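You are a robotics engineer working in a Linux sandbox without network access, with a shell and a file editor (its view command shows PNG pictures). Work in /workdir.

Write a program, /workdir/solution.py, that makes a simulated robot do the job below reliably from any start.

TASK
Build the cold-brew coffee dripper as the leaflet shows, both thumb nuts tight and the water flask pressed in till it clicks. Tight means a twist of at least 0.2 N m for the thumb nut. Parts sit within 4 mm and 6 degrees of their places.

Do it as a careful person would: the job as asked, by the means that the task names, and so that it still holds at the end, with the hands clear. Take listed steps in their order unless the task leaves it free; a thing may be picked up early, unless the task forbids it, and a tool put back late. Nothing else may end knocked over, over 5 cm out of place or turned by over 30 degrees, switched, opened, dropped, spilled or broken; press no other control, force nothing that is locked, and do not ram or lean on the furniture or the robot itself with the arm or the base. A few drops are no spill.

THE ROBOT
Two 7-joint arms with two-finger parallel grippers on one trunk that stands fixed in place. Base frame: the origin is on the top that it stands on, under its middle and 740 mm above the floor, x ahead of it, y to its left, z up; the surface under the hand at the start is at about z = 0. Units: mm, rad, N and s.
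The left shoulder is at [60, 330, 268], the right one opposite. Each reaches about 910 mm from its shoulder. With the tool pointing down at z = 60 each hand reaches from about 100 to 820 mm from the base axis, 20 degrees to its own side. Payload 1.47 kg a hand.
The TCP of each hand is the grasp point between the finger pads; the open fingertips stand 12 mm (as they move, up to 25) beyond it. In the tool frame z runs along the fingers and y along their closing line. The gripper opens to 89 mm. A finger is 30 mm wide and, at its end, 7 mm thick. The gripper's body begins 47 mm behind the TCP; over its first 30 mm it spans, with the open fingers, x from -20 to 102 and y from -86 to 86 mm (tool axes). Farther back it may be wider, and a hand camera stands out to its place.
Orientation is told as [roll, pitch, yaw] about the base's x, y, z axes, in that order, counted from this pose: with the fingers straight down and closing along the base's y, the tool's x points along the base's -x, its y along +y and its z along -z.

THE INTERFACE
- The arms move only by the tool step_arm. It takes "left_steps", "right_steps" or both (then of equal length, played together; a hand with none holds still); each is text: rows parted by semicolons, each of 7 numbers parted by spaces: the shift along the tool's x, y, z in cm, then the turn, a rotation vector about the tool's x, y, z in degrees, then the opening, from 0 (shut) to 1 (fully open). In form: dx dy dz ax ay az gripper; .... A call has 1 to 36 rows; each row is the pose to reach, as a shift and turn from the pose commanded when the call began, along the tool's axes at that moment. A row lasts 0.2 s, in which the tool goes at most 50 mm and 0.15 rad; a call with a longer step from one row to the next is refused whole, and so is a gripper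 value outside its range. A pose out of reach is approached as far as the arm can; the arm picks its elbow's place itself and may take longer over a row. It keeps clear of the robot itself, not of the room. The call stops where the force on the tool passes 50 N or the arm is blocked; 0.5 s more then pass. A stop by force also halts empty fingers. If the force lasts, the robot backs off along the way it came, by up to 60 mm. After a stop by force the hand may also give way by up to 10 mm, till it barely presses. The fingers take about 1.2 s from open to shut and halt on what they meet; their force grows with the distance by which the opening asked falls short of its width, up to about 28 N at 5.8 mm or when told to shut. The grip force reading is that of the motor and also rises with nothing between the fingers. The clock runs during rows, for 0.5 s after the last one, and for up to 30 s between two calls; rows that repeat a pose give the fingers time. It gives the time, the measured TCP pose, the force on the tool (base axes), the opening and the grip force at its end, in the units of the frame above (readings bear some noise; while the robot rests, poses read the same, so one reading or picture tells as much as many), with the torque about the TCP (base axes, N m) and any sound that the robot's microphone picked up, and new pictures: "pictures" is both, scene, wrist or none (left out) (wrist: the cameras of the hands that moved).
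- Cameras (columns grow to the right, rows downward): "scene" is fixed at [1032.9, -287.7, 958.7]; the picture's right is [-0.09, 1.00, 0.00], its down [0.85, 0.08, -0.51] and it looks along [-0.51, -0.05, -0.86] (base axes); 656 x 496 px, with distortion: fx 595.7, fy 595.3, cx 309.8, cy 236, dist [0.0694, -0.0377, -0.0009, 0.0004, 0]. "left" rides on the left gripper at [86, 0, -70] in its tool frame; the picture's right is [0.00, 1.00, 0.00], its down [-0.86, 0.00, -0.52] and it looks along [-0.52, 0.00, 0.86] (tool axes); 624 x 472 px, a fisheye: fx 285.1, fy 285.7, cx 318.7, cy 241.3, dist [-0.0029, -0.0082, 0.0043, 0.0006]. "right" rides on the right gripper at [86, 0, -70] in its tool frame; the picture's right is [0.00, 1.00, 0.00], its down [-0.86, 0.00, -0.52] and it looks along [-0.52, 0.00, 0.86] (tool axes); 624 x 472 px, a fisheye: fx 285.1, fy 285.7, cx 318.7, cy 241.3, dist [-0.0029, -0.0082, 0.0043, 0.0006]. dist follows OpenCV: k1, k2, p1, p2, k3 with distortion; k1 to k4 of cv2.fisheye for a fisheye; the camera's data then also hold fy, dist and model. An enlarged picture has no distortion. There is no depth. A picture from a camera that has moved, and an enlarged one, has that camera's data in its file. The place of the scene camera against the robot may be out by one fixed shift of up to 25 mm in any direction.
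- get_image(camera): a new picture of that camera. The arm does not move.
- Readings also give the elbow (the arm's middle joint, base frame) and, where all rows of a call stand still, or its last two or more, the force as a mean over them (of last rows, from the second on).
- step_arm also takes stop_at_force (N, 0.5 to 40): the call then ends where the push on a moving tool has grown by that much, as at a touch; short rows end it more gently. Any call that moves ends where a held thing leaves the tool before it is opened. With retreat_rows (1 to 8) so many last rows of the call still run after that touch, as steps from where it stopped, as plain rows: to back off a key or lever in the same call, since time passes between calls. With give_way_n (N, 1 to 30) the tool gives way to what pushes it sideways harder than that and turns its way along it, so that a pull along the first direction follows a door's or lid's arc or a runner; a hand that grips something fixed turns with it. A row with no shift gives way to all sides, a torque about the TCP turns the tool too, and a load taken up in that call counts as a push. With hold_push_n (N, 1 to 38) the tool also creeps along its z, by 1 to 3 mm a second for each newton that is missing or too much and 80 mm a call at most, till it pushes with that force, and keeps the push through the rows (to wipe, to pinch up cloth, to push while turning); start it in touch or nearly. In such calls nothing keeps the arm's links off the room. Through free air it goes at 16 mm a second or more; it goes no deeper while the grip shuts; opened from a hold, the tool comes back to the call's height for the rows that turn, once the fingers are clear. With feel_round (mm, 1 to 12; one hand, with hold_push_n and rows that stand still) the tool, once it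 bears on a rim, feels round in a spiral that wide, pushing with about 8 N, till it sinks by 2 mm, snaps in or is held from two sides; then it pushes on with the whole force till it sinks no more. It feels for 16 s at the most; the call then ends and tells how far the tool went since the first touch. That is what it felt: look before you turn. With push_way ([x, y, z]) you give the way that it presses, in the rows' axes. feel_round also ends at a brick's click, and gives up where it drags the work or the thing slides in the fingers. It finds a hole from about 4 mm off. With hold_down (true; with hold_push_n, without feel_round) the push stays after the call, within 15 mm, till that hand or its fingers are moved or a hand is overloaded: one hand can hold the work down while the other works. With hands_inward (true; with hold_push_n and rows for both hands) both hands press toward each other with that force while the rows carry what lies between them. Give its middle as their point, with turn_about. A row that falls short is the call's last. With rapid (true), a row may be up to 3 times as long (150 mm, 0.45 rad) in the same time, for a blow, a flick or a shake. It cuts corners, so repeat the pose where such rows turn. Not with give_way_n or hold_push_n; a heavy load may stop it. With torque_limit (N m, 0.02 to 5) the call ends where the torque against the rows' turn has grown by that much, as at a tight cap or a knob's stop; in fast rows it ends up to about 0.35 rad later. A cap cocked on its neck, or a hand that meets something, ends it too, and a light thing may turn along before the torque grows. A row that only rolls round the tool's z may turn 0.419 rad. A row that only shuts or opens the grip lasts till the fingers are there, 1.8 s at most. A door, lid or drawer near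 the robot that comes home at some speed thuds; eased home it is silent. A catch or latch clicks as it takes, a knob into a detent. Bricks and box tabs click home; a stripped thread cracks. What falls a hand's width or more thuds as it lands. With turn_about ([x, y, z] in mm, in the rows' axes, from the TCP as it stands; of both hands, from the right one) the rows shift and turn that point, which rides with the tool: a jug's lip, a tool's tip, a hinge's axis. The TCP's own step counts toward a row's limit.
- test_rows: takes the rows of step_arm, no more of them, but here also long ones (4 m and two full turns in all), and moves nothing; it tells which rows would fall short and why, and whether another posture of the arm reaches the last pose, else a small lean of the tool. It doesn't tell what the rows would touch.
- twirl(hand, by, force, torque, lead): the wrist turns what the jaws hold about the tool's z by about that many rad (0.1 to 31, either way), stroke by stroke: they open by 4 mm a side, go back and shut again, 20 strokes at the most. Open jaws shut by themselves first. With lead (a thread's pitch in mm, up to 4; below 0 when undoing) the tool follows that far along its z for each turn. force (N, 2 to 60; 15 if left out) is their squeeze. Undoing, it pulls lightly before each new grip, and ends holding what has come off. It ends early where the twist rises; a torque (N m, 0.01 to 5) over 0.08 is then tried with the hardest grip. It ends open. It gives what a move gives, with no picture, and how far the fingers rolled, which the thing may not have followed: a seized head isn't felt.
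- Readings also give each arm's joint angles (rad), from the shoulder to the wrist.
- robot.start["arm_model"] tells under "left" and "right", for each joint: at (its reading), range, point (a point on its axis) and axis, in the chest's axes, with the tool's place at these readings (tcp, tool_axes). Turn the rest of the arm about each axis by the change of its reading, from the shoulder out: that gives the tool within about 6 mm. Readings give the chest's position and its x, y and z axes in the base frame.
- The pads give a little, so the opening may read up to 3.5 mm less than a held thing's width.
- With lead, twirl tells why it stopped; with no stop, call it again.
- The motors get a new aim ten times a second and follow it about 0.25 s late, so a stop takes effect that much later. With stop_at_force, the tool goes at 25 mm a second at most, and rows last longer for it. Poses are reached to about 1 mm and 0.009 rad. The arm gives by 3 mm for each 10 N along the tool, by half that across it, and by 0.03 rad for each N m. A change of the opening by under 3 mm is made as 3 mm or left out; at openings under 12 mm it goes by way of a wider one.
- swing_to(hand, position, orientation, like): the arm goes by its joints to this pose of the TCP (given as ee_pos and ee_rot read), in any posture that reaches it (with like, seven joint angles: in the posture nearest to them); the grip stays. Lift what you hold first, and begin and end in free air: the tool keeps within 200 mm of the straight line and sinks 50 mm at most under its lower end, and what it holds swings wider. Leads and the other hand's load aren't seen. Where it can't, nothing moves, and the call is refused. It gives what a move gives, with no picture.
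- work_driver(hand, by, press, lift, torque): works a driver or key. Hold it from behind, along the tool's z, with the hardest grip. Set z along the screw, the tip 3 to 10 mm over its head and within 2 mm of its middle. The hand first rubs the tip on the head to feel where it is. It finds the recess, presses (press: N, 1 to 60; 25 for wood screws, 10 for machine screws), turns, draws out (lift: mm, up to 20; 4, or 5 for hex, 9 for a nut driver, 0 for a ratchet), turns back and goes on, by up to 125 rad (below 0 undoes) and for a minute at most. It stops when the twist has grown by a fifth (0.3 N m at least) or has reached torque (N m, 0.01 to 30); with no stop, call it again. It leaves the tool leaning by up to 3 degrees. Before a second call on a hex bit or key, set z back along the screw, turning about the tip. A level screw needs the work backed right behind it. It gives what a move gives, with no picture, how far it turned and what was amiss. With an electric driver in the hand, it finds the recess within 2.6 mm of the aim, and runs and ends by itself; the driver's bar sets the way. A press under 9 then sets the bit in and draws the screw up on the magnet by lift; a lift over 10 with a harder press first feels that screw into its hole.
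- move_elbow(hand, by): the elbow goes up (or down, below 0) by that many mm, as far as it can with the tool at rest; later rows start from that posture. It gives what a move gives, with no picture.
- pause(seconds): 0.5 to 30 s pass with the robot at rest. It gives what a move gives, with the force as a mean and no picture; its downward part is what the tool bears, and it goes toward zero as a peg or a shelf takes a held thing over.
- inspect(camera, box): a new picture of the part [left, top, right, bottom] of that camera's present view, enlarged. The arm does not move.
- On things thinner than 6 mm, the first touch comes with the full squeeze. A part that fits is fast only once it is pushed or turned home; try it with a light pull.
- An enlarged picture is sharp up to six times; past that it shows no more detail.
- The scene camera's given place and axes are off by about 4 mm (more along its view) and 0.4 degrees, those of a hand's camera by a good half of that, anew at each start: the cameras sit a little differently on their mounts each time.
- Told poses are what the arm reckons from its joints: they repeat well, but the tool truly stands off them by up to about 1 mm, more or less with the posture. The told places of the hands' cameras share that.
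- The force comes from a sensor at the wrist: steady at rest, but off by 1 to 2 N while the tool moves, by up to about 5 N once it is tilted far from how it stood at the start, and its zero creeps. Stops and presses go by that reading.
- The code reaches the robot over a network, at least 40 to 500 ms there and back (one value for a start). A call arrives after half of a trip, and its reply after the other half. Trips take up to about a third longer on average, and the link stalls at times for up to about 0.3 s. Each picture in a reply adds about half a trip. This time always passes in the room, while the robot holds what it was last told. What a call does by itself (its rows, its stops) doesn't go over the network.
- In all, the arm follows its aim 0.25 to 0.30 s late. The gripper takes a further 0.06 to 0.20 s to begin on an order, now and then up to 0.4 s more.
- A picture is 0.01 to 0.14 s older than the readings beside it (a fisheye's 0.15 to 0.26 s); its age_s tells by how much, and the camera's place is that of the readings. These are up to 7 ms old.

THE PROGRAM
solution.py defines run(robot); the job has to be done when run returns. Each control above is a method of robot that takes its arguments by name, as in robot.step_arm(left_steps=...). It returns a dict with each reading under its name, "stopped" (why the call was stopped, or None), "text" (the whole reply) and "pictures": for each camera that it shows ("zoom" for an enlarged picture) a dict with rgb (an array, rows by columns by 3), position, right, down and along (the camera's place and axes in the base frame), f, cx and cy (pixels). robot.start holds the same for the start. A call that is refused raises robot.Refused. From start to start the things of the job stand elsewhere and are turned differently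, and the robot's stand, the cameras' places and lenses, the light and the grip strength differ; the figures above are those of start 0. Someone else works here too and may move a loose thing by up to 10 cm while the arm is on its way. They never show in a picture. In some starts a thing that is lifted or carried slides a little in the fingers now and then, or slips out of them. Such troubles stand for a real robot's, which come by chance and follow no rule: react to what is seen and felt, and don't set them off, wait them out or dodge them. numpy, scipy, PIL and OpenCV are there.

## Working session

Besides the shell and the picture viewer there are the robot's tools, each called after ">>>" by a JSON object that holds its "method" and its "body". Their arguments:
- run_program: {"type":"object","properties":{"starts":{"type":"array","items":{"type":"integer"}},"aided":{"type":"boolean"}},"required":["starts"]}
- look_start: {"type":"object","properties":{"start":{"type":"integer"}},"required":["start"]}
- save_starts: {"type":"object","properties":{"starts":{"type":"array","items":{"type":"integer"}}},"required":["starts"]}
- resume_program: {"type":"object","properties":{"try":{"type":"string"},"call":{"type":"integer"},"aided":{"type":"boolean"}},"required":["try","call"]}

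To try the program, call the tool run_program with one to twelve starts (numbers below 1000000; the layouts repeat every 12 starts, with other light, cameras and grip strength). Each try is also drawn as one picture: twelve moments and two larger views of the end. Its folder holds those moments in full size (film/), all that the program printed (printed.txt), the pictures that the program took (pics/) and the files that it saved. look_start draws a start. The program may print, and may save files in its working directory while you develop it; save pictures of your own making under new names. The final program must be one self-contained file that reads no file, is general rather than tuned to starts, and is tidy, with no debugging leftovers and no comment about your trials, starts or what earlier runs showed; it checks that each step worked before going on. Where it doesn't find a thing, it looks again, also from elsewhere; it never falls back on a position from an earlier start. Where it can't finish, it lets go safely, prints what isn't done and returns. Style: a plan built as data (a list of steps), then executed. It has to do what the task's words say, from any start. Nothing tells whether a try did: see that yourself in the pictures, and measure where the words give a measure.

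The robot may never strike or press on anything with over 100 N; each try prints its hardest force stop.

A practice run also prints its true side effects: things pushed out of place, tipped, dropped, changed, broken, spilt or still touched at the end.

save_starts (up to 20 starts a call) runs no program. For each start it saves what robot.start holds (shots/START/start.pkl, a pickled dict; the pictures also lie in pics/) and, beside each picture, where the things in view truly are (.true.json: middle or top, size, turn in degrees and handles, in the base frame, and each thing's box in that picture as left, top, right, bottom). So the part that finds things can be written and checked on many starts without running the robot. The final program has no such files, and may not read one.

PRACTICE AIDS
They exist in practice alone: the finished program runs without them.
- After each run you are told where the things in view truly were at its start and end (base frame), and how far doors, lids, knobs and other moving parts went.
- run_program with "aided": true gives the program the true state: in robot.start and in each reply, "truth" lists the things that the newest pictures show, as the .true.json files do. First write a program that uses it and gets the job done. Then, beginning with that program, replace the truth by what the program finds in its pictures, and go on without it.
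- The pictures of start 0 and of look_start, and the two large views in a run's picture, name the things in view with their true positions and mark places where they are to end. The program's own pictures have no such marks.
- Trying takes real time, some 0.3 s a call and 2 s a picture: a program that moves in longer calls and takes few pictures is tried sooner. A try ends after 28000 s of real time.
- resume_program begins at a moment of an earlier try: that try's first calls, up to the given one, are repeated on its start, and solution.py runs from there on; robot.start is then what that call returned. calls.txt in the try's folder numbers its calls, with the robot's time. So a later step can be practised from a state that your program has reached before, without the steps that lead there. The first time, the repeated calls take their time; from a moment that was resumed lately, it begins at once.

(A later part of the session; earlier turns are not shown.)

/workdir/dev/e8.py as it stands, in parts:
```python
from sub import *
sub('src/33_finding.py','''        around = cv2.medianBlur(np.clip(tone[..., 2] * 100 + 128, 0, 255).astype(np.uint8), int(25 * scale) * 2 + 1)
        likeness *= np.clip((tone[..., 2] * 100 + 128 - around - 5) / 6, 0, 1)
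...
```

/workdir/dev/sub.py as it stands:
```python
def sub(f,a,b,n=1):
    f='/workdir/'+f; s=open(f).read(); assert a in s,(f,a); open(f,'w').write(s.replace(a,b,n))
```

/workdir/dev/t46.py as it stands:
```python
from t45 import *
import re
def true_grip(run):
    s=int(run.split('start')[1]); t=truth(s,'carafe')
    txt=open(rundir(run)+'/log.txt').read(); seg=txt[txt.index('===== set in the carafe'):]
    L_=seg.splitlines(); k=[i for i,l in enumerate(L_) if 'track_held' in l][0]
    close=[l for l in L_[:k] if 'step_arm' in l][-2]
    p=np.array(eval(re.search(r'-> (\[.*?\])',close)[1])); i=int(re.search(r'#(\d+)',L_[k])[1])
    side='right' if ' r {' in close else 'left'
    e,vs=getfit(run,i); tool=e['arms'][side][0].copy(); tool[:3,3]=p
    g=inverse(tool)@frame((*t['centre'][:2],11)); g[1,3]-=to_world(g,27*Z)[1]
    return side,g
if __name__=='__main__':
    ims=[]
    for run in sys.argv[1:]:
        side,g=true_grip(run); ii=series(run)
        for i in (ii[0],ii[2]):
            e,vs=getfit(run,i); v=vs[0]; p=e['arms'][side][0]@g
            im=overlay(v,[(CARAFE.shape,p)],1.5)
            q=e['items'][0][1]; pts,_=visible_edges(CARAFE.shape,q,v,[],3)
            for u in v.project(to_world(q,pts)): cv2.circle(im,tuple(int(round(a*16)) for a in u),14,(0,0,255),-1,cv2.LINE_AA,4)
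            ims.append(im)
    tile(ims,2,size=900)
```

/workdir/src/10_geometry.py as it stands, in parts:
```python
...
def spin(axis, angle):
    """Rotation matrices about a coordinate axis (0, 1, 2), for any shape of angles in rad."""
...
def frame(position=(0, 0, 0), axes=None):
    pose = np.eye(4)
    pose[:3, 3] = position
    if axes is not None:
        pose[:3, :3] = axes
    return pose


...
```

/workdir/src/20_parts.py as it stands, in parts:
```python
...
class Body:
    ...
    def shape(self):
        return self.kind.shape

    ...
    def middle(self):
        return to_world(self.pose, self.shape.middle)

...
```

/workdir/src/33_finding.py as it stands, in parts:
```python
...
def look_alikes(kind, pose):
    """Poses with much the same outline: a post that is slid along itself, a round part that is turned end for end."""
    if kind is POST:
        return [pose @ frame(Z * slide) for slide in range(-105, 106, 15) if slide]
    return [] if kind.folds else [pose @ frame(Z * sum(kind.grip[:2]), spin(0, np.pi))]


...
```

```bash
cd /workdir && cat src/80_work.py src/90_plan.py
```

```text
# ---------------------------------------------------------------- handling


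def differs(a, b, distance, angle):
    return np.any(np.array(apart(a, b)) > (distance, angle))


def has_slid(arm, grip):
    """Whether a held part lies markedly otherwise in the hand than in an earlier grip."""
    top = frame(Z * arm.held.kind.grip[1])
    return differs(arm.grip @ top, grip @ top, 5, 0.09)


def over(arm, seat, height):
    """The tool pose, nearest to the present one, that holds a part squarely at a height over its seat."""
    body = arm.held
    axes = turn_onto(body.pose[:3, 2], seat.pose[:3, 2]) @ body.pose[:3, :3]
    if body.kind.folds:
        axes = axes @ spin(2, wrap(body.kind.folds * yaw_of(axes.T @ seat.pose[:3, 0])) / body.kind.folds)
    return frame(seat.pose[:3, 3] + height * Z, axes) @ inverse(arm.grip)


def height_over(arm, seat):
    return arm.held.pose[2, 3] - seat.pose[2, 3]


class Hands:
    """Takes parts up and sets them down."""

    def __init__(self, rig, scout):
        self.rig, self.planner, self.scout = rig, rig.planner, scout
        self.origin = None      # the seat from which the held part was taken
        self.taken = None       # the side and the tool pose with which it was taken

    def approach(self, body, visit):
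        """Brings an open hand to a part, looking at that on the way; gives the arm."""
        arm, tool = self.rig.arms[visit.side], inverse(visit.grip)
        self.scout.prepare(arm)
        self.rig.withdraw(arm, visit.opening)
        with self.planner.venturing(arm.side, visit.pose):
            self.rig.swing(arm, visit.back_joints)
        for way, pace in ((35, 10), (0, 4)):
            view = self.rig.close_up(arm.side, around(body, 15))
            if body.home is None and not self.scout.track(view, body):
                raise Astray(body, "isn't where it was")
            if body.home is not None and not self.scout.track_dripper([view], body.middle):
                raise Astray(self.scout.one(PLINTH), "isn't where it was")
            goal = body.pose @ tool
            if differs(goal, visit.pose, 9, 0.2):
                raise Setback(f"the {body.kind.name} has moved")
            with self.planner.venturing(arm.side, visit.pose):
                self.rig.glide(arm, shifted(goal, -way * goal[:3, 2]), pace, stop_at_force=6)
        return arm

    def sees_in_hand(self, arm, view=None):
        return self.scout.track_held(view or self.rig.close_up(arm.side, around(arm.held, 15)), arm)

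    def look_in_hand(self, arm, view=None):
        if not self.sees_in_hand(arm, view):
            self.rig.settle()
            raise Astray(arm.held, "doesn't lie in the hand as it should")

    def pick(self, body, visit, entry=0.0):
        """Takes a part up, out of a guide as deep as entry; gives the arm."""
        arm = self.approach(body, visit)
        self.origin, self.taken = Seat(body.pose, entry), (arm.side, visit.pose)
        self.rig.open(arm, 0)
        if abs(arm.gap + 0.3 - body.kind.grip[2]) > 3:
            self.planner.barred.append(self.taken)
            self.rig.open(arm, visit.opening)
            raise Astray(body, "isn't between the fingers as it should be")
        arm.hold(body, arm.pose @ with_axis_across(inverse(arm.pose) @ body.pose, body.kind))
        lifts = [shifted(arm.pose, pose[:3, 3] - visit.pose[:3, 3]) for pose in visit.lifts]
        if self.rig.step(arm, lifts, stop_at_force=15)["stopped"]:
            self.rig.settle()
            raise Setback(f"the {body.kind.name} caught on something")
        self.look_in_hand(arm)
        return arm

    def descend(self, arm, seat, gate):
        """Lowers a held part till it meets something, slowly at the gate and near its seat."""
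        heights = [height_over(arm, seat)]
        while heights[-1] > -6:
            heights.append(heights[-1] - (4 if 8 < heights[-1] < gate - 4 else 1))
        self.rig.step(arm, [shifted(arm.pose, (height - heights[0]) * Z) for height in heights], stop_at_force=5)

    def release(self, arm, visit):
        """Opens the hand and takes it back along its axis."""
        arm.held = None
        self.rig.open(arm, visit.opening)
        self.rig.glide(arm, shifted(arm.pose, visit.backs[-1][:3, 3] - visit.pose[:3, 3]), 10, stop_at_force=8)

    def carry(self, arm, seats):
        """Takes a held part to above one of some seats; gives the visit there, or None if there is no way."""
        for _ in range(4):
            visit = self.planner.placing(arm.side, arm.held, seats, arm.grip)
            with contextlib.suppress(NoWay):
                if visit:
                    with self.planner.venturing(arm.side, visit.pose):
                        self.rig.swing(arm, visit.lift_joints)
                return visit
        return None

    def put_down(self, arm, seats):
        """Sets a held part down in one of some seats; tells whether there was a way to."""
        body = arm.held
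        visit = self.carry(arm, seats)
        if not visit:
            return False
        self.sees_in_hand(arm)
        seat = Seat(visit.pose @ visit.grip)
        self.rig.step(arm, straight(arm.pose, over(arm, seat, 8), 8), stop_at_force=5)
        self.descend(arm, seat, 0)
        self.release(arm, visit)
        if not self.scout.track(self.rig.close_up(arm.side, around(body, 15)), body):
            raise Astray(body, "didn't stay where it was put")
        return True

    def resting_places(self, body):
        """Groups of free seats for a part: upright if it can stand, and lying if it is round or long."""
        ways = (body.kind.stands, AXES, 0), (body.kind.folds != 2, spin(1, np.pi / 2), 2)
        return [self.planner.resting_places(body, attitude, lift) for suits, attitude, lift in ways if suits]

    def put_aside(self, arm):
        """Sets a held part down on a free spot, or else where it came from; at worst as it hangs in the hand."""
        self.rig.withdraw(arm)
        groups = self.resting_places(arm.held)
        askew = [self.planner.resting_places(arm.held, POINTING_DOWN @ arm.grip[:3, :3], lift) for lift in (2, 8, 16)]
        if any(self.put_down(arm, seats) for seats in (groups[0], [self.origin], groups[-1], *askew)):
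            self.planner.barred.append(self.taken)

    def stopovers(self, body, goal, axial):
        """The free seats from which a part can go on to a goal, and then those from which it can go to these."""
        free, goals = sum(self.resting_places(body), []), [goal]
        for axial in (axial, False):
            goals = [seat for seat in free if goals and self.planner.leads_on(body, seat, goals, axial)]
            free = [seat for seat in free if seat not in goals]
            yield goals

    def relay(self, body, entry, groups):
        """Takes a part to a seat of the first group that it can be taken to; tells whether there was one."""
        for seats in groups:
            visit = self.planner.transfer(body, seats, entry=entry)
            if visit:
                arm = self.pick(body, visit, entry)
                if not self.put_down(arm, seats):
                    raise Setback(f"there is no way to set the {body.kind.name} down")
                return True
        return False


# ---------------------------------------------------------------- the steps


@dataclass
class Survey:
    """Finds the board, the leaflet, the plinth and the loose parts."""
    kinds: tuple
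    title = "find the parts"
    action = "survey"


@dataclass
class Fit:
    """Sets a part on its hosts, with its foot at a place in the frame of each."""
    part: str
    kind: Kind
    hosts: tuple
    place: tuple
    entry: float        # how far above its place the part begins to be guided
    gate: float         # how far above its place the guide gets tight
    rest: float = 0.0   # how far above its place it comes to rest by itself
    action = "install"

    @property
    def title(self):
        return f"set in the {self.part}"


@dataclass
class Tighten:
    """Turns a nut till it takes a twist (N m)."""
    part: str
    torque: float
    title: str
    action = "tighten"


@dataclass
class Press:
    """Presses a part down by its rim, harder each time (N), till it clicks."""
    part: str
    forces: tuple
    title: str
    action = "press"


ATTEMPTS = 12
THREAD_PITCH = 1.25
RIM_GAP = 49.0      # the opening at which both fingertips bear on the flask's rim


class Builder:
    """Carries out the steps of a plan."""

    def __init__(self, robot, plan):
        self.plan, self.bodies = plan, []
        self.rig = Rig(robot, self.bodies)
        self.planner, self.scout = self.rig.planner, Searcher(self.rig)
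        self.hands = Hands(self.rig, self.scout)
        self.mishaps = Setback, robot.Refused, ValueError, LookupError, ArithmeticError, cv2.error
        self.fits = {step.part: step for step in plan if isinstance(step, Fit)}
        self.parts = {}         # the bodies of the dripper, by name
        self.done = []          # steps
        self.astray = []        # bodies that have to be found again
        self.at_nut = None      # the visit of a hand that has set a nut on and is still round it

    def carry_out(self):
        """Works through the plan; gives the steps that aren't done."""
        setbacks, troubled = collections.Counter(), False
        while left := [step for step in self.plan if step not in self.done]:
            step = left[0]
            LOG.say("=====", step.title); LOG.save()  #DEV
            try:
                if troubled and self.parts:
                    self.recover(step)
                getattr(self, step.action)(step)
                self.done.append(step)
                self.planner.barred.clear()
                troubled = False
            except self.mishaps as setback:
                print(f"{step.title}: {setback}")
                LOG.say("SETBACK", setback, "" if isinstance(setback, Setback) else traceback.format_exc())  #DEV
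                if isinstance(setback, Astray) and self.parts and setback.body not in self.astray:
                    self.astray.append(setback.body)
                setbacks[step.title] += 1
                troubled, self.at_nut = True, None
                if setbacks[step.title] == ATTEMPTS:
                    break
        self.stand_clear()
        return left

    def clear_hands(self):
        """Leaves both hands empty and out from among things."""
        for arm in self.rig.arms.values():
            if arm.held:
                self.rig.open(arm, 0)
                self.hands.put_aside(arm)
            if not arm.held and arm.opening == 0:
                self.rig.open(arm, min(FULL_GAP, arm.gap + 10))
            self.rig.withdraw(arm)

    def recover(self, step):
        """Puts down what is held, and finds again what has gone astray."""
        for body in self.astray:
            unsupported = gaps(around(body, 0), self.planner.things(body)).min() > 8
            if unsupported and body in self.planner.things() and body.home is None:
                self.bodies.remove(body)
        self.clear_hands()
        for body in sorted(self.astray, key=lambda body: body.kind is not PLINTH):
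            if body.kind is PLINTH:
                self.scout.seek_dripper()
            elif all(arm.held is not body for arm in self.rig.arms.values()):
                poses = [body.pose] if body in self.bodies else []
                self.bodies[:] = [other for other in self.bodies if other is not body]
                if isinstance(step, Fit) and step.kind is body.kind and not poses and self.depth(step, body, 60):
                    poses = [shifted(self.seat(step).pose, step.rest * Z)]
                self.scout.seek(body.kind, poses, body.middle)
            self.astray.remove(body)

    def stand_clear(self):
        for _ in range(3):
            with contextlib.suppress(*self.mishaps):
                self.clear_hands()
                for arm in self.rig.arms.values():
                    self.rig.park(arm)
                return

    def survey(self, step):
        self.scout.survey(step.kinds)
        self.parts["plinth"] = self.scout.one(PLINTH)

    def seat(self, step):
        """Where a step's part belongs, by the latest that is known of its hosts."""
        gates = np.array([to_world(self.parts[host].pose, step.place + step.gate * Z) for host in step.hosts])
        along = gates[0] - gates[1] if len(gates) == 2 else self.parts["plinth"].pose[:3, 0]
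        return Seat(frame(gates.mean(0) - step.gate * Z, spin(2, yaw_of(along))), step.entry)

    def loose(self):
        return [body for body in self.bodies if body.kind.grip and body.home is None]

    def depth(self, step, body, within=15):
        """How far a part that is at the place of a step has to be lifted to be free of it; 0 if it is elsewhere."""
        offset = body.pose[:3, 3] - self.seat(step).pose[:3, 3]
        return max(1, step.entry - offset[2]) if np.hypot(*offset[:2]) < within and offset[2] > -10 else 0

    def misfit(self, step, body, rest):
        """How far a part is from sitting in its place, or up to rest above it, as a share of what is allowed."""
        offset = body.pose[:3, 3] - self.seat(step).pose[:3, 3]
        offset[2] -= np.clip(offset[2], 0, rest)
        LOG.say("   seated?", offset, np.degrees(body.tilt))  #DEV
        return max(np.hypot(*offset[:2]) / 3.2, abs(offset[2]) / 2.8, body.tilt / np.radians(min(5, 0.8 * step.entry)))

    def fetch(self, step):
        """Takes up a part in a grip that suits its seat; one that lies wrong, or is hemmed in, is first moved."""
        for _ in range(4):
            parts = [body for body in self.loose() if body.kind is step.kind]
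            for body in parts:
                entry = self.depth(step, body)
                visit = self.planner.transfer(body, [self.seat(step)], step.kind is NUT, entry)
                if visit:
                    return self.hands.pick(body, visit, entry)
            distances = {body: gaps(around(body, 0), parts, 99).min() for body in self.loose() if body not in parts}
            neighbours = sorted((body for body in distances if distances[body] < 70), key=distances.get)
            LOG.say("RELAY")  #DEV
            moves = [(body, self.hands.stopovers(body, self.seat(step), step.kind is NUT)) for body in parts]
            moves += [(body, self.hands.resting_places(body)) for body in neighbours]
            if not any(self.hands.relay(body, self.depth(step, body), groups) for body, groups in moves):
                break
        self.planner.barred.clear()
        raise Astray(parts[0], "can't be gripped where it seems to be")

    def line_up(self, arm, step, grip, height, plays):
        """Measures the held part and its seat in one picture, and holds it at a height over that.

        Plays are how far (mm) the dripper may be off. Tells whether it could, which it can't if the part has slid
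        or meets something.
        """
        gate = self.seat(step).pose[:3, 3] + step.gate * Z
        view = self.rig.close_up(arm.side, np.vstack([around(arm.held, 10), gate + 35 * AXES, gate - 35 * AXES]))
        self.hands.look_in_hand(arm, view)
        if not self.scout.track_dripper([view], gate, plays) and plays is PLAYS:
            raise Astray(self.parts["plinth"], "isn't where it was")
        if has_slid(arm, grip):
            return False
        goal = over(arm, self.seat(step), height)
        LOG.say("   miss", (goal @ arm.grip - arm.held.pose)[:3, 3], "h", height_over(arm, self.seat(step)), "turn", np.degrees(apart(goal, arm.pose)[1]))  #DEV
        if apart(goal, arm.pose)[1] < 0.012:
            goal = shifted(arm.pose, (goal @ arm.grip - arm.held.pose)[:3, 3])
        return not self.rig.step(arm, straight(arm.pose, goal, 5), stop_at_force=5)["stopped"]

    def sink(self, arm, step):
        """Lowers the held part into its seat, feeling round where it catches; tells whether it got there.

        Feeling can tip a part in the fingers, so that the hand sinks without it; a look tells that apart.
        A nut tips so easily that it isn't pushed on unless it has given way.
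        """
        seat, grip, heights = self.seat(step), arm.grip, []
        for slack, push in ((min(2.5, step.entry / 5), 10), (3, 10), (3.3, 16), (3.6, None)):
            self.hands.descend(arm, seat, step.gate)
            if heights and (not self.hands.sees_in_hand(arm) or has_slid(arm, grip)):
                LOG.say("   TIPPED")  #DEV
                return False
            heights.append(height_over(arm, seat))
            LOG.say("   stop at", height_over(arm, seat), arm.force)  #DEV
            if heights[-1] < step.rest + slack:
                return True
            if not push or len(heights) > 2 and heights[-1] > max(heights[0], step.gate) - 3:
                return False
            self.rig.step(arm, [arm.pose] * 2, hold_push_n=push, feel_round=3, push_way=(-arm.pose[2, :3]).tolist())
            if step.kind is NUT and height_over(arm, seat) > max(heights[-1] - 1, step.rest + 2.5):
                return False

    def insert(self, arm, step):
        """Takes the held part to its seat and into it; gives the visit of the hand."""
        for _ in range(3):
            grip = arm.grip
            visit = self.hands.carry(arm, [self.seat(step)])
            if not visit:
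                break
            if step.kind.folds == 2:
                self.rig.glide(arm, shifted(arm.pose, 55 * unit(arm.held.pose[:3, 1] * np.sign(
                    arm.held.pose[:3, 1] @ (SHOULDER[arm.side] - arm.pose[:3, 3])))))
            self.rig.sounds = ""
            stages = (step.entry + 15, PLAYS), (step.gate + 5, (0.5, 1.2)), (step.gate + 3, (0.2,))
            if all(self.line_up(arm, step, grip, *stage) for stage in stages) and self.sink(arm, step):
                return visit
            rise = step.entry + 30 - height_over(arm, self.seat(step))
            if rise > 0:
                self.rig.glide(arm, shifted(arm.pose, rise * Z), 5, stop_at_force=25)
        raise Astray(arm.held, "doesn't go in")

    def verify(self, arm, step, body, rest):
        """Makes sure that a part that has been let go of sits at a height over its place.

        One picture does where it leaves no doubt, unless the seat is so shallow that the part could perch on its rim.
        """
        view = self.rig.close_up(arm.side, around(body, 25))
        self.scout.track_dripper([view], body.middle)
        if self.scout.track(view, body) and self.misfit(step, body, rest) < 0.75 and step.entry > 5:
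            return
        views = self.scout.examine(body)
        if not views:
            raise Astray(body, "isn't in its place")
        self.scout.track_dripper(views, body.middle)
        if self.misfit(step, body, rest) > 1:
            raise Setback(f"the {step.part} doesn't sit right")

    def install(self, step):
        body = next((body for body in self.loose() if body.kind is step.kind and self.depth(step, body)
                     and self.misfit(step, body, step.rest) < 1), None)
        if not body:
            arm = next((arm for arm in self.rig.arms.values() if arm.held), None) or self.fetch(step)
            body, visit = arm.held, self.insert(arm, step)
            if step.kind is NUT and np.hypot(*arm.grip[:2, 3]) < 1.5 and angle_between(arm.grip[:3, 2], -Z) < 0.06:
                self.at_nut, arm.held = visit, None
            else:
                self.hands.release(arm, visit)
                self.verify(arm, step, body, step.rest)
        self.adopt(step, body, step.rest)
        if not self.at_nut:
            self.scout.move_dripper(self.parts["plinth"].pose)

    def adopt(self, step, body, rest):
        """Makes a part one with the dripper, at a height over its place."""
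        hosts = [self.parts[host].home for host in step.hosts]
        body.home = frame(np.mean([to_world(home, step.place) for home in hosts], 0) + rest * Z)
        body.pose = shifted(self.seat(step).pose, rest * Z)
        self.parts[step.part] = body

    def reach(self, body, tool):
        """The visit of a hand to a part of the dripper, with the tool at a pose in the part's frame."""
        for side in SIDES:
            visit = self.planner.placing(side, body, [Seat(body.pose, 30)], inverse(tool))
            if visit:
                return visit
        self.planner.barred.clear()
        raise Setback(f"no hand gets to the {body.kind.name}")

    def tighten(self, step):
        nut, fit_step, visit = self.parts[step.part], self.fits[step.part], self.at_nut
        if not visit:
            visit = self.reach(nut, next(tool for _, axial, tool in grips(NUT) if axial))
            self.hands.approach(nut, visit)
        arm, self.at_nut = self.rig.arms[visit.side], None
        for _ in range(5):
            reply = self.rig.call("twirl", hand=arm.side, by=31, force=15, torque=step.torque, lead=THREAD_PITCH)
            if reply["stopped"]:
                break
        self.hands.release(arm, visit)
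        self.adopt(fit_step, nut, 0)
        nut.home = None
        try:
            self.verify(arm, fit_step, nut, 0)
        except Setback as setback:
            height = nut.pose[2, 3] - self.seat(fit_step).pose[2, 3]
            if isinstance(setback, Astray) or not self.depth(fit_step, nut, 4):
                self.done.remove(fit_step)
            else:
                self.adopt(fit_step, nut, height)
            raise
        self.adopt(fit_step, nut, 0)
        if "torque asked for" not in (reply["stopped"] or ""):
            raise Setback(f"the {step.part} didn't take the twist")

    def press(self, step):
        body = self.parts[step.part]
        visit = self.reach(body, frame(Z * (body.shape.box[1, 2] + fingertip(RIM_GAP) + 5), POINTING_DOWN))
        visit.opening = RIM_GAP
        arm = self.hands.approach(body, visit)
        start = arm.pose
        for force in step.forces:
            way = int(arm.pose[2, 3] - start[2, 3]) + 23
            self.rig.step(arm, [shifted(arm.pose, -k * Z) for k in range(1, way)],
                          **({"stop_at_force": force} if force <= 40 else {}))
            if clicked := any(sound in self.rig.sounds for sound in ("snap", "click")):
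                break
        self.rig.glide(arm, shifted(start, 55 * Z), 10)
        if not clicked:
            raise Setback(f"the {step.part} didn't click")
        self.adopt(self.fits[step.part], body, 0)


# ---------------------------------------------------------------- the plan

POSTS = ("first post", "second post")
PLAN = [
    Survey((NARROW_SHELF, WIDE_SHELF, POST, POST, FLASK, LID, GLASS, CARAFE, VALVE, NUT, NUT, SIEVE)),
    Fit("first post", POST, ("plinth",), (SPAN, 0, 8), entry=26, gate=26),
    Fit("second post", POST, ("plinth",), (-SPAN, 0, 8), entry=26, gate=26),
    Fit("carafe", CARAFE, ("plinth",), (0, 0, 34), entry=4, gate=4),
    Fit("wide shelf", WIDE_SHELF, POSTS, (0, 0, 121.9), entry=124, gate=100),
    Fit("grounds glass", GLASS, ("wide shelf",), (0, 0, -12), entry=22, gate=22),
    Fit("sieve", SIEVE, ("grounds glass",), (0, 0, 45.1), entry=25, gate=25),
    Fit("narrow shelf", NARROW_SHELF, POSTS, (0, 0, 221.9), entry=24, gate=24),
    Fit("first nut", NUT, POSTS[:1], (0, 0, 232), entry=14, gate=14, rest=9),
    Tighten("first nut", 0.3, "tighten the first nut"),
    Fit("second nut", NUT, POSTS[1:], (0, 0, 232), entry=14, gate=14, rest=9),
    Tighten("second nut", 0.3, "tighten the second nut"),
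    Tighten("first nut", 0.3, "make sure that the first nut is still tight"),
    Fit("valve", VALVE, ("narrow shelf",), (0, 0, -18), entry=28, gate=19),
    Fit("flask", FLASK, ("valve",), (0, 0, 32), entry=14, gate=14, rest=1.5),
    Press("flask", (22, 32, 40, 50), "press the flask in"),
    Fit("lid", LID, ("flask",), (0, 0, 78), entry=7, gate=7),
]


def run(robot):
    builder = Builder(robot, PLAN)
    LOG.rig = builder.rig  #DEV
    left = builder.carry_out()
    LOG.save()  #DEV
    print("Not done: " + "; ".join(step.title for step in left) if left else "The dripper is built.")
```

```bash
cd /workdir && cat dev/sub.py build.sh final.sh; grep -n "class Lathe" -A70 src/10_geometry.py; cat dev/t45.py | head -40; cat dev/t19.py | head -30
```

```text
def sub(f,a,b,n=1):
    f='/workdir/'+f; s=open(f).read(); assert a in s,(f,a); open(f,'w').write(s.replace(a,b,n))
#!/bin/sh
# build.sh [extra files appended]
cd /workdir; cat src/*.py "$@" > solution.py; python3 -c "import ast;ast.parse(open('solution.py').read())" && wc -l solution.py
#!/bin/sh
cd /workdir; cat src/*.py | grep -v '#DEV$' > solution.py; python3 -c "import ast;ast.parse(open('solution.py').read())" && wc -l solution.py; awk 'length>120{print FILENAME": "FNR": "length}' solution.py; grep -n "LOG\|traceback" solution.py
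159:class Lathe:
160-    """A profile of (radius, z) corners turned about z."""
161-
162-    def __init__(self, profile, centre=(0, 0), plain=()):
163-        self.profile, self.centre = np.array(profile, float), np.array([*centre, 0.0])
164-        self.rims = np.array([p for k, p in enumerate(self.profile) if p[0] > 0 and k not in plain])
165-        mirrored = self.profile.copy()
166-        mirrored[mirrored[:, 0] == 0, 0] = -30
167-        self.region = Region([mirrored])
168-        radius, z = self.profile[:, 0].max(), self.profile[:, 1]
169-        self.box = self.centre + [[-radius, -radius, z.min()], [radius, radius, z.max()]]
170-
171-    def distance(self, p):
172-        return self.region(np.hypot(p[..., 0] - self.centre[0], p[..., 1] - self.centre[1]), p[..., 2])
173-
174-    def edges(self, eye, spacing):
175-        points, tangents = [], []
176-        for radius, z in self.rims:
177-            a = np.linspace(0, 2 * np.pi, max(8, int(2 * np.pi * radius / spacing)), endpoint=False)
178-            points.append(np.stack([radius * np.cos(a), radius * np.sin(a), np.full_like(a, z)], 1))
179-            tangents.append(np.stack([-np.sin(a), np.cos(a), 0 * a], 1))
180-        eye = eye - self.centre
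181-        for (r0, z0), (r1, z1) in zip(self.profile, self.profile[1:]):
182-            if z1 - z0 < 0.6 * spacing:
183-                continue
184-            cosine = (r0 + (eye[2] - z0) * (r1 - r0) / (z1 - z0)) / (np.hypot(eye[0], eye[1]) + 1e-9)
185-            if abs(cosine) < 1:
186-                rays = np.array([heading(np.arctan2(eye[1], eye[0]) + s * np.arccos(cosine)) for s in (1, -1)])
187-                outline = along_lines(rays * r0 + Z * z0, rays * r1 + Z * z1, spacing)
188-                points.append(outline[0])
189-                tangents.append(outline[1])
190-        return np.vstack(points) + self.centre, np.vstack(tangents)
191-
192-    def skin(self, spacing):
193-        rows = np.vstack([self.rims, along_lines(self.profile[:-1], self.profile[1:], spacing)[0]])
194-        points = [r * heading(a) + z * Z for r, z in rows for a in spaced(0, 2 * np.pi, spacing / max(r, 1))[1:]]
195-        return np.array(points) + self.centre
196-
197-
198-class Taper:
199-    """A block between two level rectangles, each given as (z, least x, most x, least y, most y)."""
200-
201-    def __init__(self, one, other):
202-        self.low, self.high = np.array(sorted([one, other]), float)
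203-        both = np.array([self.low, self.high])
204-        self.box = np.array([both[:, [1, 3, 0]].min(0), both[:, [2, 4, 0]].max(0)])
205-        self.slant = 1 / np.hypot(1, (self.high - self.low)[1:] / (self.high - self.low)[0])
206-
207-    def distance(self, p):
208-        share = np.clip((p[..., 2] - self.low[0]) / (self.high[0] - self.low[0]), 0, 1)[..., None]
209-        sides = (p[..., [0, 0, 1, 1]] - self.low[1:] - share * (self.high - self.low)[1:]) * self.slant
210-        gaps = np.stack([np.maximum(-sides[..., 0], sides[..., 1]), np.maximum(-sides[..., 2], sides[..., 3]),
211-                         np.maximum(self.low[0] - p[..., 2], p[..., 2] - self.high[0])])
212-        return np.minimum(gaps.max(0), 0) + np.linalg.norm(np.maximum(gaps, 0), axis=0)
213-
214-    def edges(self, eye, spacing):
215-        low, high = (np.array([[r[1], r[3], r[0]], [r[2], r[3], r[0]], [r[2], r[4], r[0]], [r[1], r[4], r[0]]])
216-                     for r in (self.low, self.high))
217-        return along_lines(np.vstack([low, high, low]),
218-                           np.vstack([np.roll(low, 1, 0), np.roll(high, 1, 0), high]), spacing)
219-
220-    def skin(self, spacing):
221-        levels, points = spaced(self.low, self.high, spacing), []
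222-        for k, (z, x0, x1, y0, y1) in enumerate(levels):
223-            points += [(x, y, z) for x in spaced(x0, x1, spacing) for y in spaced(y0, y1, spacing)
224-                       if k in (0, len(levels) - 1) or x in (x0, x1) or y in (y0, y1)]
225-        return np.array(points)
226-
227-
228-class Balls:
229-    """A cluster of balls."""
"""carafe in hand: overlay of the pose that it had on the board at the grip"""
from fv import *
import json
def truth(s,name):
    for f in sorted(glob.glob(f'/workdir/shots/{s%12}/**/*.true.json',recursive=True)):
        j=json.load(open(f))
        for t in (j if isinstance(j,list) else j.get('things',j)):
            if name in str(t.get('name')): return t
def series(run,name='carafe'):
    F=L(rundir(run)+'/fits.pkl')
    return [i for i,e in enumerate(F) if e['items'][0][0]==name and e['tag']=='track_held']
if __name__=='__main__':
    print(truth(6,'carafe'))
    e,vs=getfit('030_start102',41); print(e.keys(), e['items'][0][1:], e['arms']['right'][0])
from fv import *
def unpack(run,tag,k=0):
    d=L(rundir(run)+'/views.pkl')[tag][k]
    return [mkview(p) for p in d['views']],d
if __name__=='__main__':
    ims=[]
    for run in ('017_start26','017_start27','017_start30'):
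        vs,d=unpack(run,'over')
        for v in vs[:1]+vs[2:3]:
            p=to_world(BP,np.random.default_rng(0).uniform([-360,-160,11],[360,160,11],(1500,3)))
            print(run,v.cam,v.grey,np.median(v.sample(tones(v,.8),v.project(p[v.shows(p)])),0))
            v.grey=USUAL_GREY
            ims+=[v.rgb,np.repeat((colour_map(v,'grey')*255).astype('u1')[...,None],3,2)]
    tile(ims,4,size=450)
```

```bash
cd /workdir/dev && cat > /tmp/e.py <<'E'
from sub import *
sub('src/33_finding.py','''    return [] if kind.folds else [pose @ frame(Z * sum(kind.grip[:2]), spin(0, np.pi))]
''','''    pivots = [] if kind.folds else [np.mean(kind.grip[:2]), kind.shape.middle[2]]
    return [pose @ frame(2 * pivot * Z, spin(0, np.pi)) for pivot in pivots]
''')
E
PYTHONPATH=. python3 /tmp/e.py && cd .. && ./build.sh dev/log.py && cd dev && time python3 t51.py
```

```text
2594 solution.py
029_start84 L0 true tilt 13 | 0.73 e2.0 t  4 | 0.84 e2.2 t 14 | 0.76 e2.1 t  5 | 0.83 e2.2 t 14 | 0.85 e1.7 t 14
029_start85 L1 true tilt 17 | 0.93 e1.4 t 16 | 0.85 e2.0 t 19 | 0.98 e1.0 t 17 | 0.95 e1.3 t 18 | 0.99 e1.0 t 17
029_start86 L2 true tilt 0 | 0.81 e2.2 t  1 | 0.77 e0.7 t  2 | 0.82 e1.3 t  0 | 0.83 e1.3 t  0 | 0.82 e0.9 t  0
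029_start87 L3 true tilt 0 | 0.90 e1.5 t  1 | 0.76 e3.4 t  2 | 0.92 e2.3 t  0 | 0.92 e2.3 t  0 | 0.90 e1.9 t  1
029_start88 L4 true tilt 14 | 0.74 e1.3 t  1 | 0.79 e1.3 t  2 | 0.75 e1.4 t  2 | 0.77 e1.4 t  2 | 0.71 e2.0 t  1
029_start89 L5 true tilt 92 | 0.85 e2.4 t 93 | 0.88 e1.2 t 93 | 0.88 e1.5 t 93 | 0.94 e1.2 t 92 | 0.88 e1.5 t 93
029_start90 L6 true tilt 0 | 0.99 e1.2 t  1 | 0.87 e1.2 t  2 | 0.94 e1.4 t  2 | 0.92 e1.4 t  2 | 0.93 e1.5 t  1
029_start91 L7 true tilt 0 | 0.84 e1.5 t  1 | 0.83 e2.1 t  2 | 0.86 e1.9 t  1 | 0.86 e1.9 t  1 | 0.84 e2.1 t  0
029_start92 L8 true tilt 15 | 0.93 e1.3 t 14 | 0.88 e2.9 t 16 | 0.83 e2.8 t 13 | 0.87 e2.9 t 16 | 0.84 e2.6 t 14
029_start93 L9 true tilt 7 | 0.95 e2.0 t  6 | 0.86 e1.9 t  9 | 0.90 e2.3 t  9 | 0.88 e1.9 t  8 | 0.90 e1.8 t  8
029_start94 L10 true tilt 0 | 0.89 e0.7 t  1 | 0.90 e0.9 t  2 | 0.96 e1.3 t  0 | 0.97 e1.3 t  0 | 0.95 e1.4 t  0
029_start95 L11 true tilt 15 | 0.97 e0.9 t 15 | 0.96 e1.0 t 17 | 1.05 e0.7 t 16 | 1.02 e1.1 t 17 | 1.06 e0.8 t 16
030_start100 L4 true tilt 14 | 0.70 e2.5 t  2 | 0.84 e1.8 t 15 | 0.89 e1.9 t 14 | 0.75 e2.8 t 10 | 0.89 e1.8 t 13
030_start101 L5 true tilt 92 | 0.85 e3.9 t 94 | 0.86 e2.9 t 93 | 0.75 e4.7 t 94 | 0.92 e3.2 t 92 | 0.75 e4.8 t 94
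030_start102 L6 true tilt 0 | 0.84 e1.9 t  1 | 0.80 e2.1 t  2 | 0.88 e1.7 t  3 | 0.84 e1.7 t  3 | 0.89 e1.0 t  1
030_start103 L7 true tilt 0 | 0.89 e1.2 t  1 | 0.87 e1.2 t  1 | 0.92 e1.5 t  0 | 0.92 e0.9 t  1 | 0.90 e0.2 t  1
030_start104 L8 true tilt 15 | 0.80 e3.2 t  9 | 0.87 e2.4 t 16 | 0.84 e2.4 t 13 | 0.90 e2.4 t 16 | 0.92 e2.3 t 16
030_start105 L9 true tilt 7 | 0.77 e5.0 t  2 | 0.80 e2.3 t172 | 0.90 e0.8 t  7 | 0.83 e2.3 t165 | 0.94 e1.0 t  8
030_start106 L10 true tilt 0 | 0.92 e1.0 t  1 | 0.89 e1.0 t  1 | 0.94 e1.3 t  0 | 0.93 e1.3 t  0 | 0.91 e1.4 t  0
030_start93 L9 true tilt 7 | 0.84 e1.5 t  2 | 0.85 e2.0 t 10 | 0.81 e0.8 t  1 | 0.82 e2.8 t162 | 0.91 e2.0 t  7
030_start96 L0 true tilt 13 | 0.86 e2.1 t  8 | 0.95 e2.8 t 14 | 0.83 e2.6 t  7 | 0.83 e2.8 t 10 | 0.99 e2.8 t 14
030_start97 L1 true tilt 17 | 0.94 e0.9 t 17 | 0.83 e1.7 t 20 | 0.94 e1.8 t 19 | 0.95 e1.3 t 18 | 0.98 e1.2 t 17
030_start98 L2 true tilt 0 | 0.81 e2.1 t  1 | 0.76 e1.0 t177 | 0.75 e2.0 t  0 | 0.75 e2.0 t  0 | 0.78 e1.2 t  0
030_start99 L3 true tilt 0 | 0.81 e1.2 t  1 | 0.68 e2.2 t177 | 0.87 e0.8 t  0 | 0.88 e0.8 t  0 | 0.84 e1.1 t  1
real	1m48.943s
user	3m29.418s
sys	0m0.706s
```

```bash
cd /workdir/dev && cat t49.py; sed -n 1,216p ../src/30_vision.py
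```

```text
"""carafe profiles with contour-only rims: held, table, examine, verify"""
from t46 import *
import unittest.mock as _m; G=best_fit.__globals__; G["LOG"]=_m.MagicMock()
allruns=[d.split('/')[-1] for d in sorted(glob.glob('/workdir/runs/0[23][0679]_start*')) if int(d.split('/')[-1][:3])>25]
def prof(rb,zc,zs,rn,zn,rl,plain,t=2,R=29): return ([(0,0),(rb,0),(R,zc),(R,zs),(rn,zn),(rl,79),(rl-t,79),(rn-t,zn),(27,zs),(27,4),(0,4)],plain)
old_edges=Lathe.edges
def edges(s,eye,spacing):
    P,T=old_edges(s,eye,spacing); P,T=[P],[T]; eye=eye-s.centre
    for k in getattr(s,'soft',()):
        r,z=s.profile[k]; a=np.linspace(0,2*np.pi,max(8,int(2*np.pi*r/spacing)),endpoint=False)
        out=np.stack([np.cos(a),np.sin(a),0*a],1); dr=out@eye-r; dz=eye[2]-z
        f=[dr*d[1]-dz*d[0] for d in (s.profile[k]-s.profile[k-1],s.profile[k+1]-s.profile[k])]
        m=f[0]*f[1]<0; P.append(out[m]*r+Z*z+s.centre); T.append(np.cross(Z,out[m]))
    return np.vstack(P),np.vstack(T)
Lathe.edges=edges
ALL=(1,2,3,4,6,7,8,9)
C={'old':([(0, 0), (27, 0), (29, 2), (29, 51), (22, 69), (24, 77), (24, 79), (22, 79),(20, 69), (27, 51), (27, 4), (0, 4)],(1, 3, 4, 5, 7, 8, 9, 10),()),
 'b26':(*prof(26,3,53.5,23,69,25,ALL[1:]),()),
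 'soft26':(*prof(26,3,53.5,23,69,25,ALL),(1,2,3)),
 'b26+soft':(*prof(26,3,53.5,23,69,25,ALL[1:]),(2,3)),
 'soft26.5':(*prof(26.5,2.5,53.5,23,69,25,ALL),(1,2,3)),
 'both26':(*prof(26,3,53.5,23,69,25,ALL[2:]),()),
}
if len(sys.argv)>1: C=eval(sys.argv[1])
class A: pass
DATA=[];EX=[];VER=[]
for run in allruns:
    s=int(run.split('start')[1]); F=L(rundir(run)+'/fits.pkl'); c=truth(s,'carafe')['centre']
    cf=[e for e in F if e['items'][0][0]=='carafe']; ex=[e for e in cf if e['tag']=='examine']
    first=[e for e in ex if np.linalg.norm(to_world(e['items'][0][1],39.5*Z)-c)<8 and e['ag'][0]>.5]
    if first and int(run[:3])>=29: EX.append((first[0],c))
    if int(run[:3])>=29: VER+=[e for e in ex if np.linalg.norm(e['items'][0][1][:3,3]-(353.6,-268.6,45))<6][-1:]
    if s%12 in (2,3,6,7,10):
        side,g=true_grip(run); ii=series(run)[:4]
        DATA.append((run,side,g,[F[i] for i in ii],[F[i] for i in (ii[0]-2,ii[0]-1)],c))
    del F
def BL(e): return as_blinds([Body(BYNAME[m],q) for m,q in e['bodies'] if m not in ('carafe','table','parts board')])
def ev(name):
    CARAFE.shape=turned(*C[name][:2]); CARAFE.shape.solids[0].soft=C[name][2]; rows=[]; rows2=[]; rows3=[]; rows4=[]
    for run,side,g,es,ts,c in DATA:
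        a=A(); a.grip=g; a.held=Body(CARAFE,None); ags=[]
        for e in es:
            v=mkview(e['views'][0],e['arms']); tool=e['arms'][side][0]; a.held.pose=tool@a.grip
            ag,(q,)=best_fit(lambda play:[(CARAFE.shape,grip_belief(a,play,0))],[v],BL(e),(0.3,*PLAYS,12,12,12))
            a.grip=inverse(tool)@q; ags.append(ag)
        d=inverse(g)@a.grip; cl=unit(g[1,:3]*[1,1,0]); R=np.array([np.cross(cl,Z),cl,Z])
        rows.append([*R@d[:3,3],*np.degrees(R@turn_vector(d[:3,:3]))[:2],np.mean(ags)])
        p0=p=frame((*c[:2],11))
        for e in ts:
            v=mkview(e['views'][0],e['arms'])
            ag,(p,)=best_fit(lambda play:[(CARAFE.shape,loose_belief(CARAFE,p,play,.8))],[v],BL(e),PLAYS)
        f=unit((v.eye-p0[:3,3])*[1,1,0]); R=np.array([f,np.cross(Z,f),Z]); rows2.append([*R@(p-p0)[:3,3],*np.degrees(R@turn_vector(p[:3,:3]))[:2],ag])
        View.smooth.cache_clear()
    for e,c in EX:
        vs=[mkview(w,e['arms']) for w in e['views']]; p=e['items'][0][2]
        ag,(p,)=best_fit(lambda play:[(CARAFE.shape,loose_belief(CARAFE,p,play,play))],vs,BL(e),(3,))
        d=to_world(p,39.5*Z)-c; rows3.append([np.hypot(*d[:2]),d[2],ag]); View.smooth.cache_clear()
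    for e in VER:
        vs=[mkview(w,e['arms']) for w in e['views']]; p=e['items'][0][2]
        ag,(p,)=best_fit(lambda play:[(CARAFE.shape,loose_belief(CARAFE,p,play,play))],vs,BL(e),(3,))
        pl=[q for m,q in e['bodies'] if m=='plinth'][0]; d=p[:3,3]-to_world(pl,34*Z); rows4.append([np.hypot(*d[:2]),d[2],np.degrees(angle_between(p[:3,2],Z)),ag]); View.smooth.cache_clear()
    r,r2,r3,r4=map(np.array,(rows,rows2,rows3,rows4))
    return f"{name:8s} held mean {r.mean(0)} sd {r.std(0)}\n         table mean {r2.mean(0)} sd {r2.std(0)}\n         exam mean {r3.mean(0)} max {r3.max(0)} min {r3.min(0)}\n         verify mean {r4.mean(0)} max {r4.max(0)} min {r4.min(0)}"
from multiprocessing import Pool
print(len(DATA),len(EX),len(VER))
for r in Pool(2).imap(ev,list(C)): print(r)
# ---------------------------------------------------------------- pictures

TONES = np.log(np.arange(256, dtype=np.float32) + 20)
EDGE_SLOPE = 0.02       # change of tone per pixel at which an edge begins to count
EDGE_SWELL = 0.15       # how far (mm) all of a part's outline may seem moved outwards or inwards


def told_pose(picture):
    axes = np.array([picture["right"], picture["down"], picture["along"]]).T
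    return frame(picture["position"], Rotation.from_matrix(axes).as_matrix())


class View:
    """A picture with the pose of its camera (axes: right, down, along).

    Blinds are (shape, pose, margin) of what stood in the way; grey is the tone of the parts board in this camera.
    """

    def __init__(self, picture, camera, blinds=(), grey=None):
        self.rgb, self.camera, self.blinds, self.grey = picture["rgb"], camera, list(blinds), grey
        self.focal = np.array([picture["f"], picture.get("fy", picture["f"])])
        self.centre = np.array([picture["cx"], picture["cy"]])
        self.model, self.dist = picture.get("model"), picture.get("dist")

    @property
    def eye(self):
        return self.camera[:3, 3]

    def project(self, points):
        p = to_local(self.camera, points)
        off, depth = np.hypot(p[..., 0], p[..., 1]) + 1e-9, np.maximum(p[..., 2], 1e-3)
        if self.model == "fisheye":
            angle = np.arctan2(off, p[..., 2])
            scale = angle * np.polyval([*self.dist[::-1], 1], np.minimum(angle, 1.4) ** 2) / off
        elif self.model:
            scale = np.polyval([self.dist[1], self.dist[0], 1], np.minimum(off / depth, 1) ** 2) / depth
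        else:
            scale = 1 / depth
        return p[..., :2] * scale[..., None] * self.focal + self.centre

    def contains(self, pixels, border=3):
        size = np.array(self.rgb.shape[1::-1])
        inside = np.all((pixels > border) & (pixels < size - 1 - border), -1)
        if self.model == "fisheye":
            inside &= np.linalg.norm(pixels - self.centre, axis=-1) < 300 - border
        return inside

    def shows(self, points, others=()):
        """Which points lie in the picture, covered neither by the hand nor by other bodies."""
        seen = self.contains(self.project(points))
        for shape, pose, margin in [*self.blinds, *others]:
            if seen.any():
                seen[seen] = ~shape.hides(to_local(pose, points[seen]), to_local(pose, self.eye), margin)
        return seen

    def sample(self, image, pixels):
        flat = np.clip(pixels, -9, 9999).reshape(-1, 2).astype(np.float32)
        rows = np.resize(flat, (len(flat) // 1000 + 1, 1000, 2))
        values = cv2.remap(image, rows, None, cv2.INTER_LINEAR, borderMode=cv2.BORDER_REPLICATE)
        return values.reshape(-1, *image.shape[2:])[:len(flat)].reshape(pixels.shape[:-1] + image.shape[2:])

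    def smooth(self, sigma):
        return cv2.GaussianBlur(cv2.LUT(self.rgb, TONES), (0, 0), sigma)

    def cover(self, bodies):
        """A map of the pixels that the hulls of some bodies take."""
        mask = np.zeros(self.rgb.shape[:2], np.uint8)
        for body in bodies:
            pixels = self.project(to_world(body.pose, body.shape.skin(body.shape.reach / 8)))
            cv2.fillConvexPoly(mask, cv2.convexHull(np.clip(pixels, -2e3, 2e3).astype(np.int32)), 1)
        return cv2.dilate(mask, np.ones((5, 5)))

    def match_edges(self, points, tangents, reach):
        """Looks for an edge across each model edge, within reach (mm).

        Gives the direction in space in which each point would have to move, how far (mm),
        the size of a pixel there (mm) and how distinct the edge is (0 to 1).
        """
        rays = unit(points - self.eye)
        normals = unit(np.cross(tangents, rays))
        pixels = self.project(points)
        ahead = unit(self.project(points + 0.1 * tangents) - pixels)
        across = np.stack([-ahead[:, 1], ahead[:, 0]], 1)
        gain = np.sum((self.project(points + 0.1 * normals) - pixels) * across, 1) / 0.1
        gain = np.where(np.abs(gain) < 1e-3, 1e-3, gain)
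        span = max(2.5, reach * np.median(np.abs(gain)))
        stride = max(0.5, span / 14)
        steps = np.arange(-np.ceil(span / stride) - 3, np.ceil(span / stride) + 4) * stride
        image = self.smooth(0.8 if stride < 1 else 1.4 if stride < 2 else 2.4)
        grid = pixels[:, None] + steps[None, :, None] * across[:, None]
        strips = [self.sample(image, grid + k * max(1.5, stride) * ahead[:, None]) for k in (-2, -1, 0, 1, 2)]
        slopes = np.diff(np.mean(strips, 0), axis=1)
        slopes = np.linalg.norm(slopes[:, 1:] + slopes[:, :-1], axis=2) / (2 * stride) * max(1, stride)
        inner, offsets = slopes[:, 1:-1], steps[2:-2]
        peak = (inner >= slopes[:, :-2]) & (inner > slopes[:, 2:])
        distinct = inner ** 2 / (inner ** 2 + EDGE_SLOPE ** 2)
        best = np.argmax(peak * distinct * inner ** 0.25 * np.exp(-(offsets / span) ** 2), 1)
        row = np.arange(len(points))
        left, mid, right = (slopes[row, best + k] for k in range(3))
        found = offsets[best] + stride * np.clip((left - right) / (2 * (left + right - 2 * mid) - 1e-9), -0.5, 0.5)
        usable = peak[row, best] & (np.abs(np.sum(tangents * rays, 1)) < 0.97)
        return normals, found / gain, 1 / np.abs(gain), distinct[row, best] * usable


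def visible_edges(shape, pose, view, others, spacing):
    points, tangents = shape.edges(to_local(pose, view.eye), spacing)
    seen = view.shows(to_world(pose, points), others)
    return points[seen], tangents[seen]


def as_blinds(bodies):
    return [(body.shape, body.pose, 1.0) for body in bodies]


class Belief:
    """A pose to be fitted, and how far (mm, rad) it may be off along and about the axes of a pivot frame.

    A belief may ride on another one, which then stands for a motion of the room.
    """

    def __init__(self, pose, shift, twist, pivot=None, rides_on=None):
        self.pivot, self.rides_on = np.eye(4) if pivot is None else pivot, rides_on
        self.prior = self.centre = pose @ self.pivot
        self.stiffness = np.concatenate([np.broadcast_to(shift, 3), np.broadcast_to(twist, 3)]) ** -2.0

    @property
    def pose(self):
        own = self.centre @ inverse(self.pivot)
        return self.rides_on.pose @ own if self.rides_on else own

    @property
    def departure(self):
        change = inverse(self.prior) @ self.centre
        return np.concatenate([change[:3, 3], turn_vector(change[:3, :3])])

    def nudge(self, step):
        self.centre = self.centre @ frame(step[:3], turn(step[3:]))

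    def sway(self, points, normals):
        return sway(self.pose @ self.pivot, points, normals)


def sway(pose, points, normals):
    """How far points move along their normals as a frame shifts along and turns about its axes."""
    normals = normals @ pose[:3, :3]
    return np.hstack([normals, np.cross(to_local(pose, points), normals)])


def fit(items, views, others, reaches, slack=(), correction=None):
    """Moves the beliefs of (shape, belief) items till their edges lie on those of the views.

    Gives the share of their edges that agree. Slack is how far (mm) each view's camera may be off, and
    correction a belief about the mount that they share; the views are then corrected too.
    """
    plain = [view.camera for view in views]
    slips = [Belief(np.eye(4), play, 1e-4) for play in slack]
    beliefs = [*(belief for _, belief in items), *(belief.rides_on for _, belief in items), correction, *slips]
    beliefs = [belief for belief in dict.fromkeys(beliefs) if belief]
    stiffness = np.concatenate([*(belief.stiffness for belief in beliefs), np.full(len(items), EDGE_SWELL ** -2)])
    for reach in reaches:
        rows = []
        for (i, (shape, belief)), (k, view) in itertools.product(enumerate(items), enumerate(views)):
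            pose, cover = belief.pose, [*others, *((s, b.pose, 0.5) for s, b in items if b is not belief)]
            edges, tangents = visible_edges(shape, pose, view, cover, np.clip(shape.reach / 60, 1.2, 5))
            if len(edges) < 8:
                continue
            points = to_world(pose, edges)
            normals, offsets, pixel, distinct = view.match_edges(points, tangents @ pose[:3, :3].T, reach)
            sways = {b: b.sway(points, normals) for b in (belief, belief.rides_on) if b}
            sways.update({b: -sway(view.camera, points, normals) for b in (correction, *slips[k:k + 1])})
            swell = shape.distance(edges + normals @ pose[:3, :3]) - shape.distance(edges - normals @ pose[:3, :3])
            jacobian = np.hstack([*(sways.get(b, np.zeros((len(points), 6))) for b in beliefs),
                                  np.outer(np.clip(swell, -1, 1), np.arange(len(items)) == i)])
            trust = distinct * min(1, 150 / len(points)) / (0.1 ** 2 + (0.7 * pixel) ** 2)
            rows.append((jacobian, offsets, pixel, distinct, trust))
        if not rows:
            return 0.0
        jacobian, offsets, pixel, distinct, trust = (np.concatenate(column) for column in zip(*rows))
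        pull = stiffness * np.concatenate([*(belief.departure for belief in beliefs), np.zeros(len(items))])
        step = np.zeros(len(stiffness))
        for k in range(8):
            scale = np.maximum(np.hypot(0.5 * pixel, 0.12), reach / 2 * 0.8 ** k)
            weights = trust / (1 + ((offsets - jacobian @ step) / scale) ** 2) ** 2
            step = np.linalg.solve(jacobian.T @ (jacobian * weights[:, None]) + np.diag(stiffness),
                                   jacobian.T @ (weights * offsets) - pull)
        for belief, part in zip(beliefs, step[:-len(items)].reshape(-1, 6)):
            belief.nudge(part)
        for view, camera, slip in zip(views, plain, slips):
            view.camera = camera @ (correction.pose if correction else np.eye(4)) @ slip.pose
    return np.sum(distinct * (np.abs(offsets - jacobian @ step) < np.hypot(0.8 * pixel, 0.3))) / (len(pixel) + 10)


def best_fit(items_with, views, others, plays):
    """Fits items with more and more play (mm) till they agree well; gives the best agreement, and their poses.

    A play that comes again is tried from another first pose.
    """
    best, random = None, np.random.default_rng(0)
    for k, play in enumerate(plays):
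        items = items_with(play)
        if play in plays[:k]:
            belief = items[0][1].rides_on or items[0][1]
            belief.nudge(random.normal(0, 1.2, 6) / np.sqrt(belief.stiffness))
        wide = [reach for reach in (2.5 * play, 1.8 * play, 1.2 * play, 0.7 * play) if reach > 3]
        agreement = fit(items, [copy.copy(view) for view in views] if len(views) > 1 else views, others,
                        (*wide, 3, 2, 1.2, 0.8, 0.5), [0.3] * len(views) if len(views) > 1 else ())
        if not best or agreement > best[0] + 0.04:
            best = agreement, [belief.pose for _, belief in items]
            LOG.keep(items, play)  #DEV
        if agreement > 0.8:
            break
    LOG.fit(views, best[0])  #DEV
    return best
```

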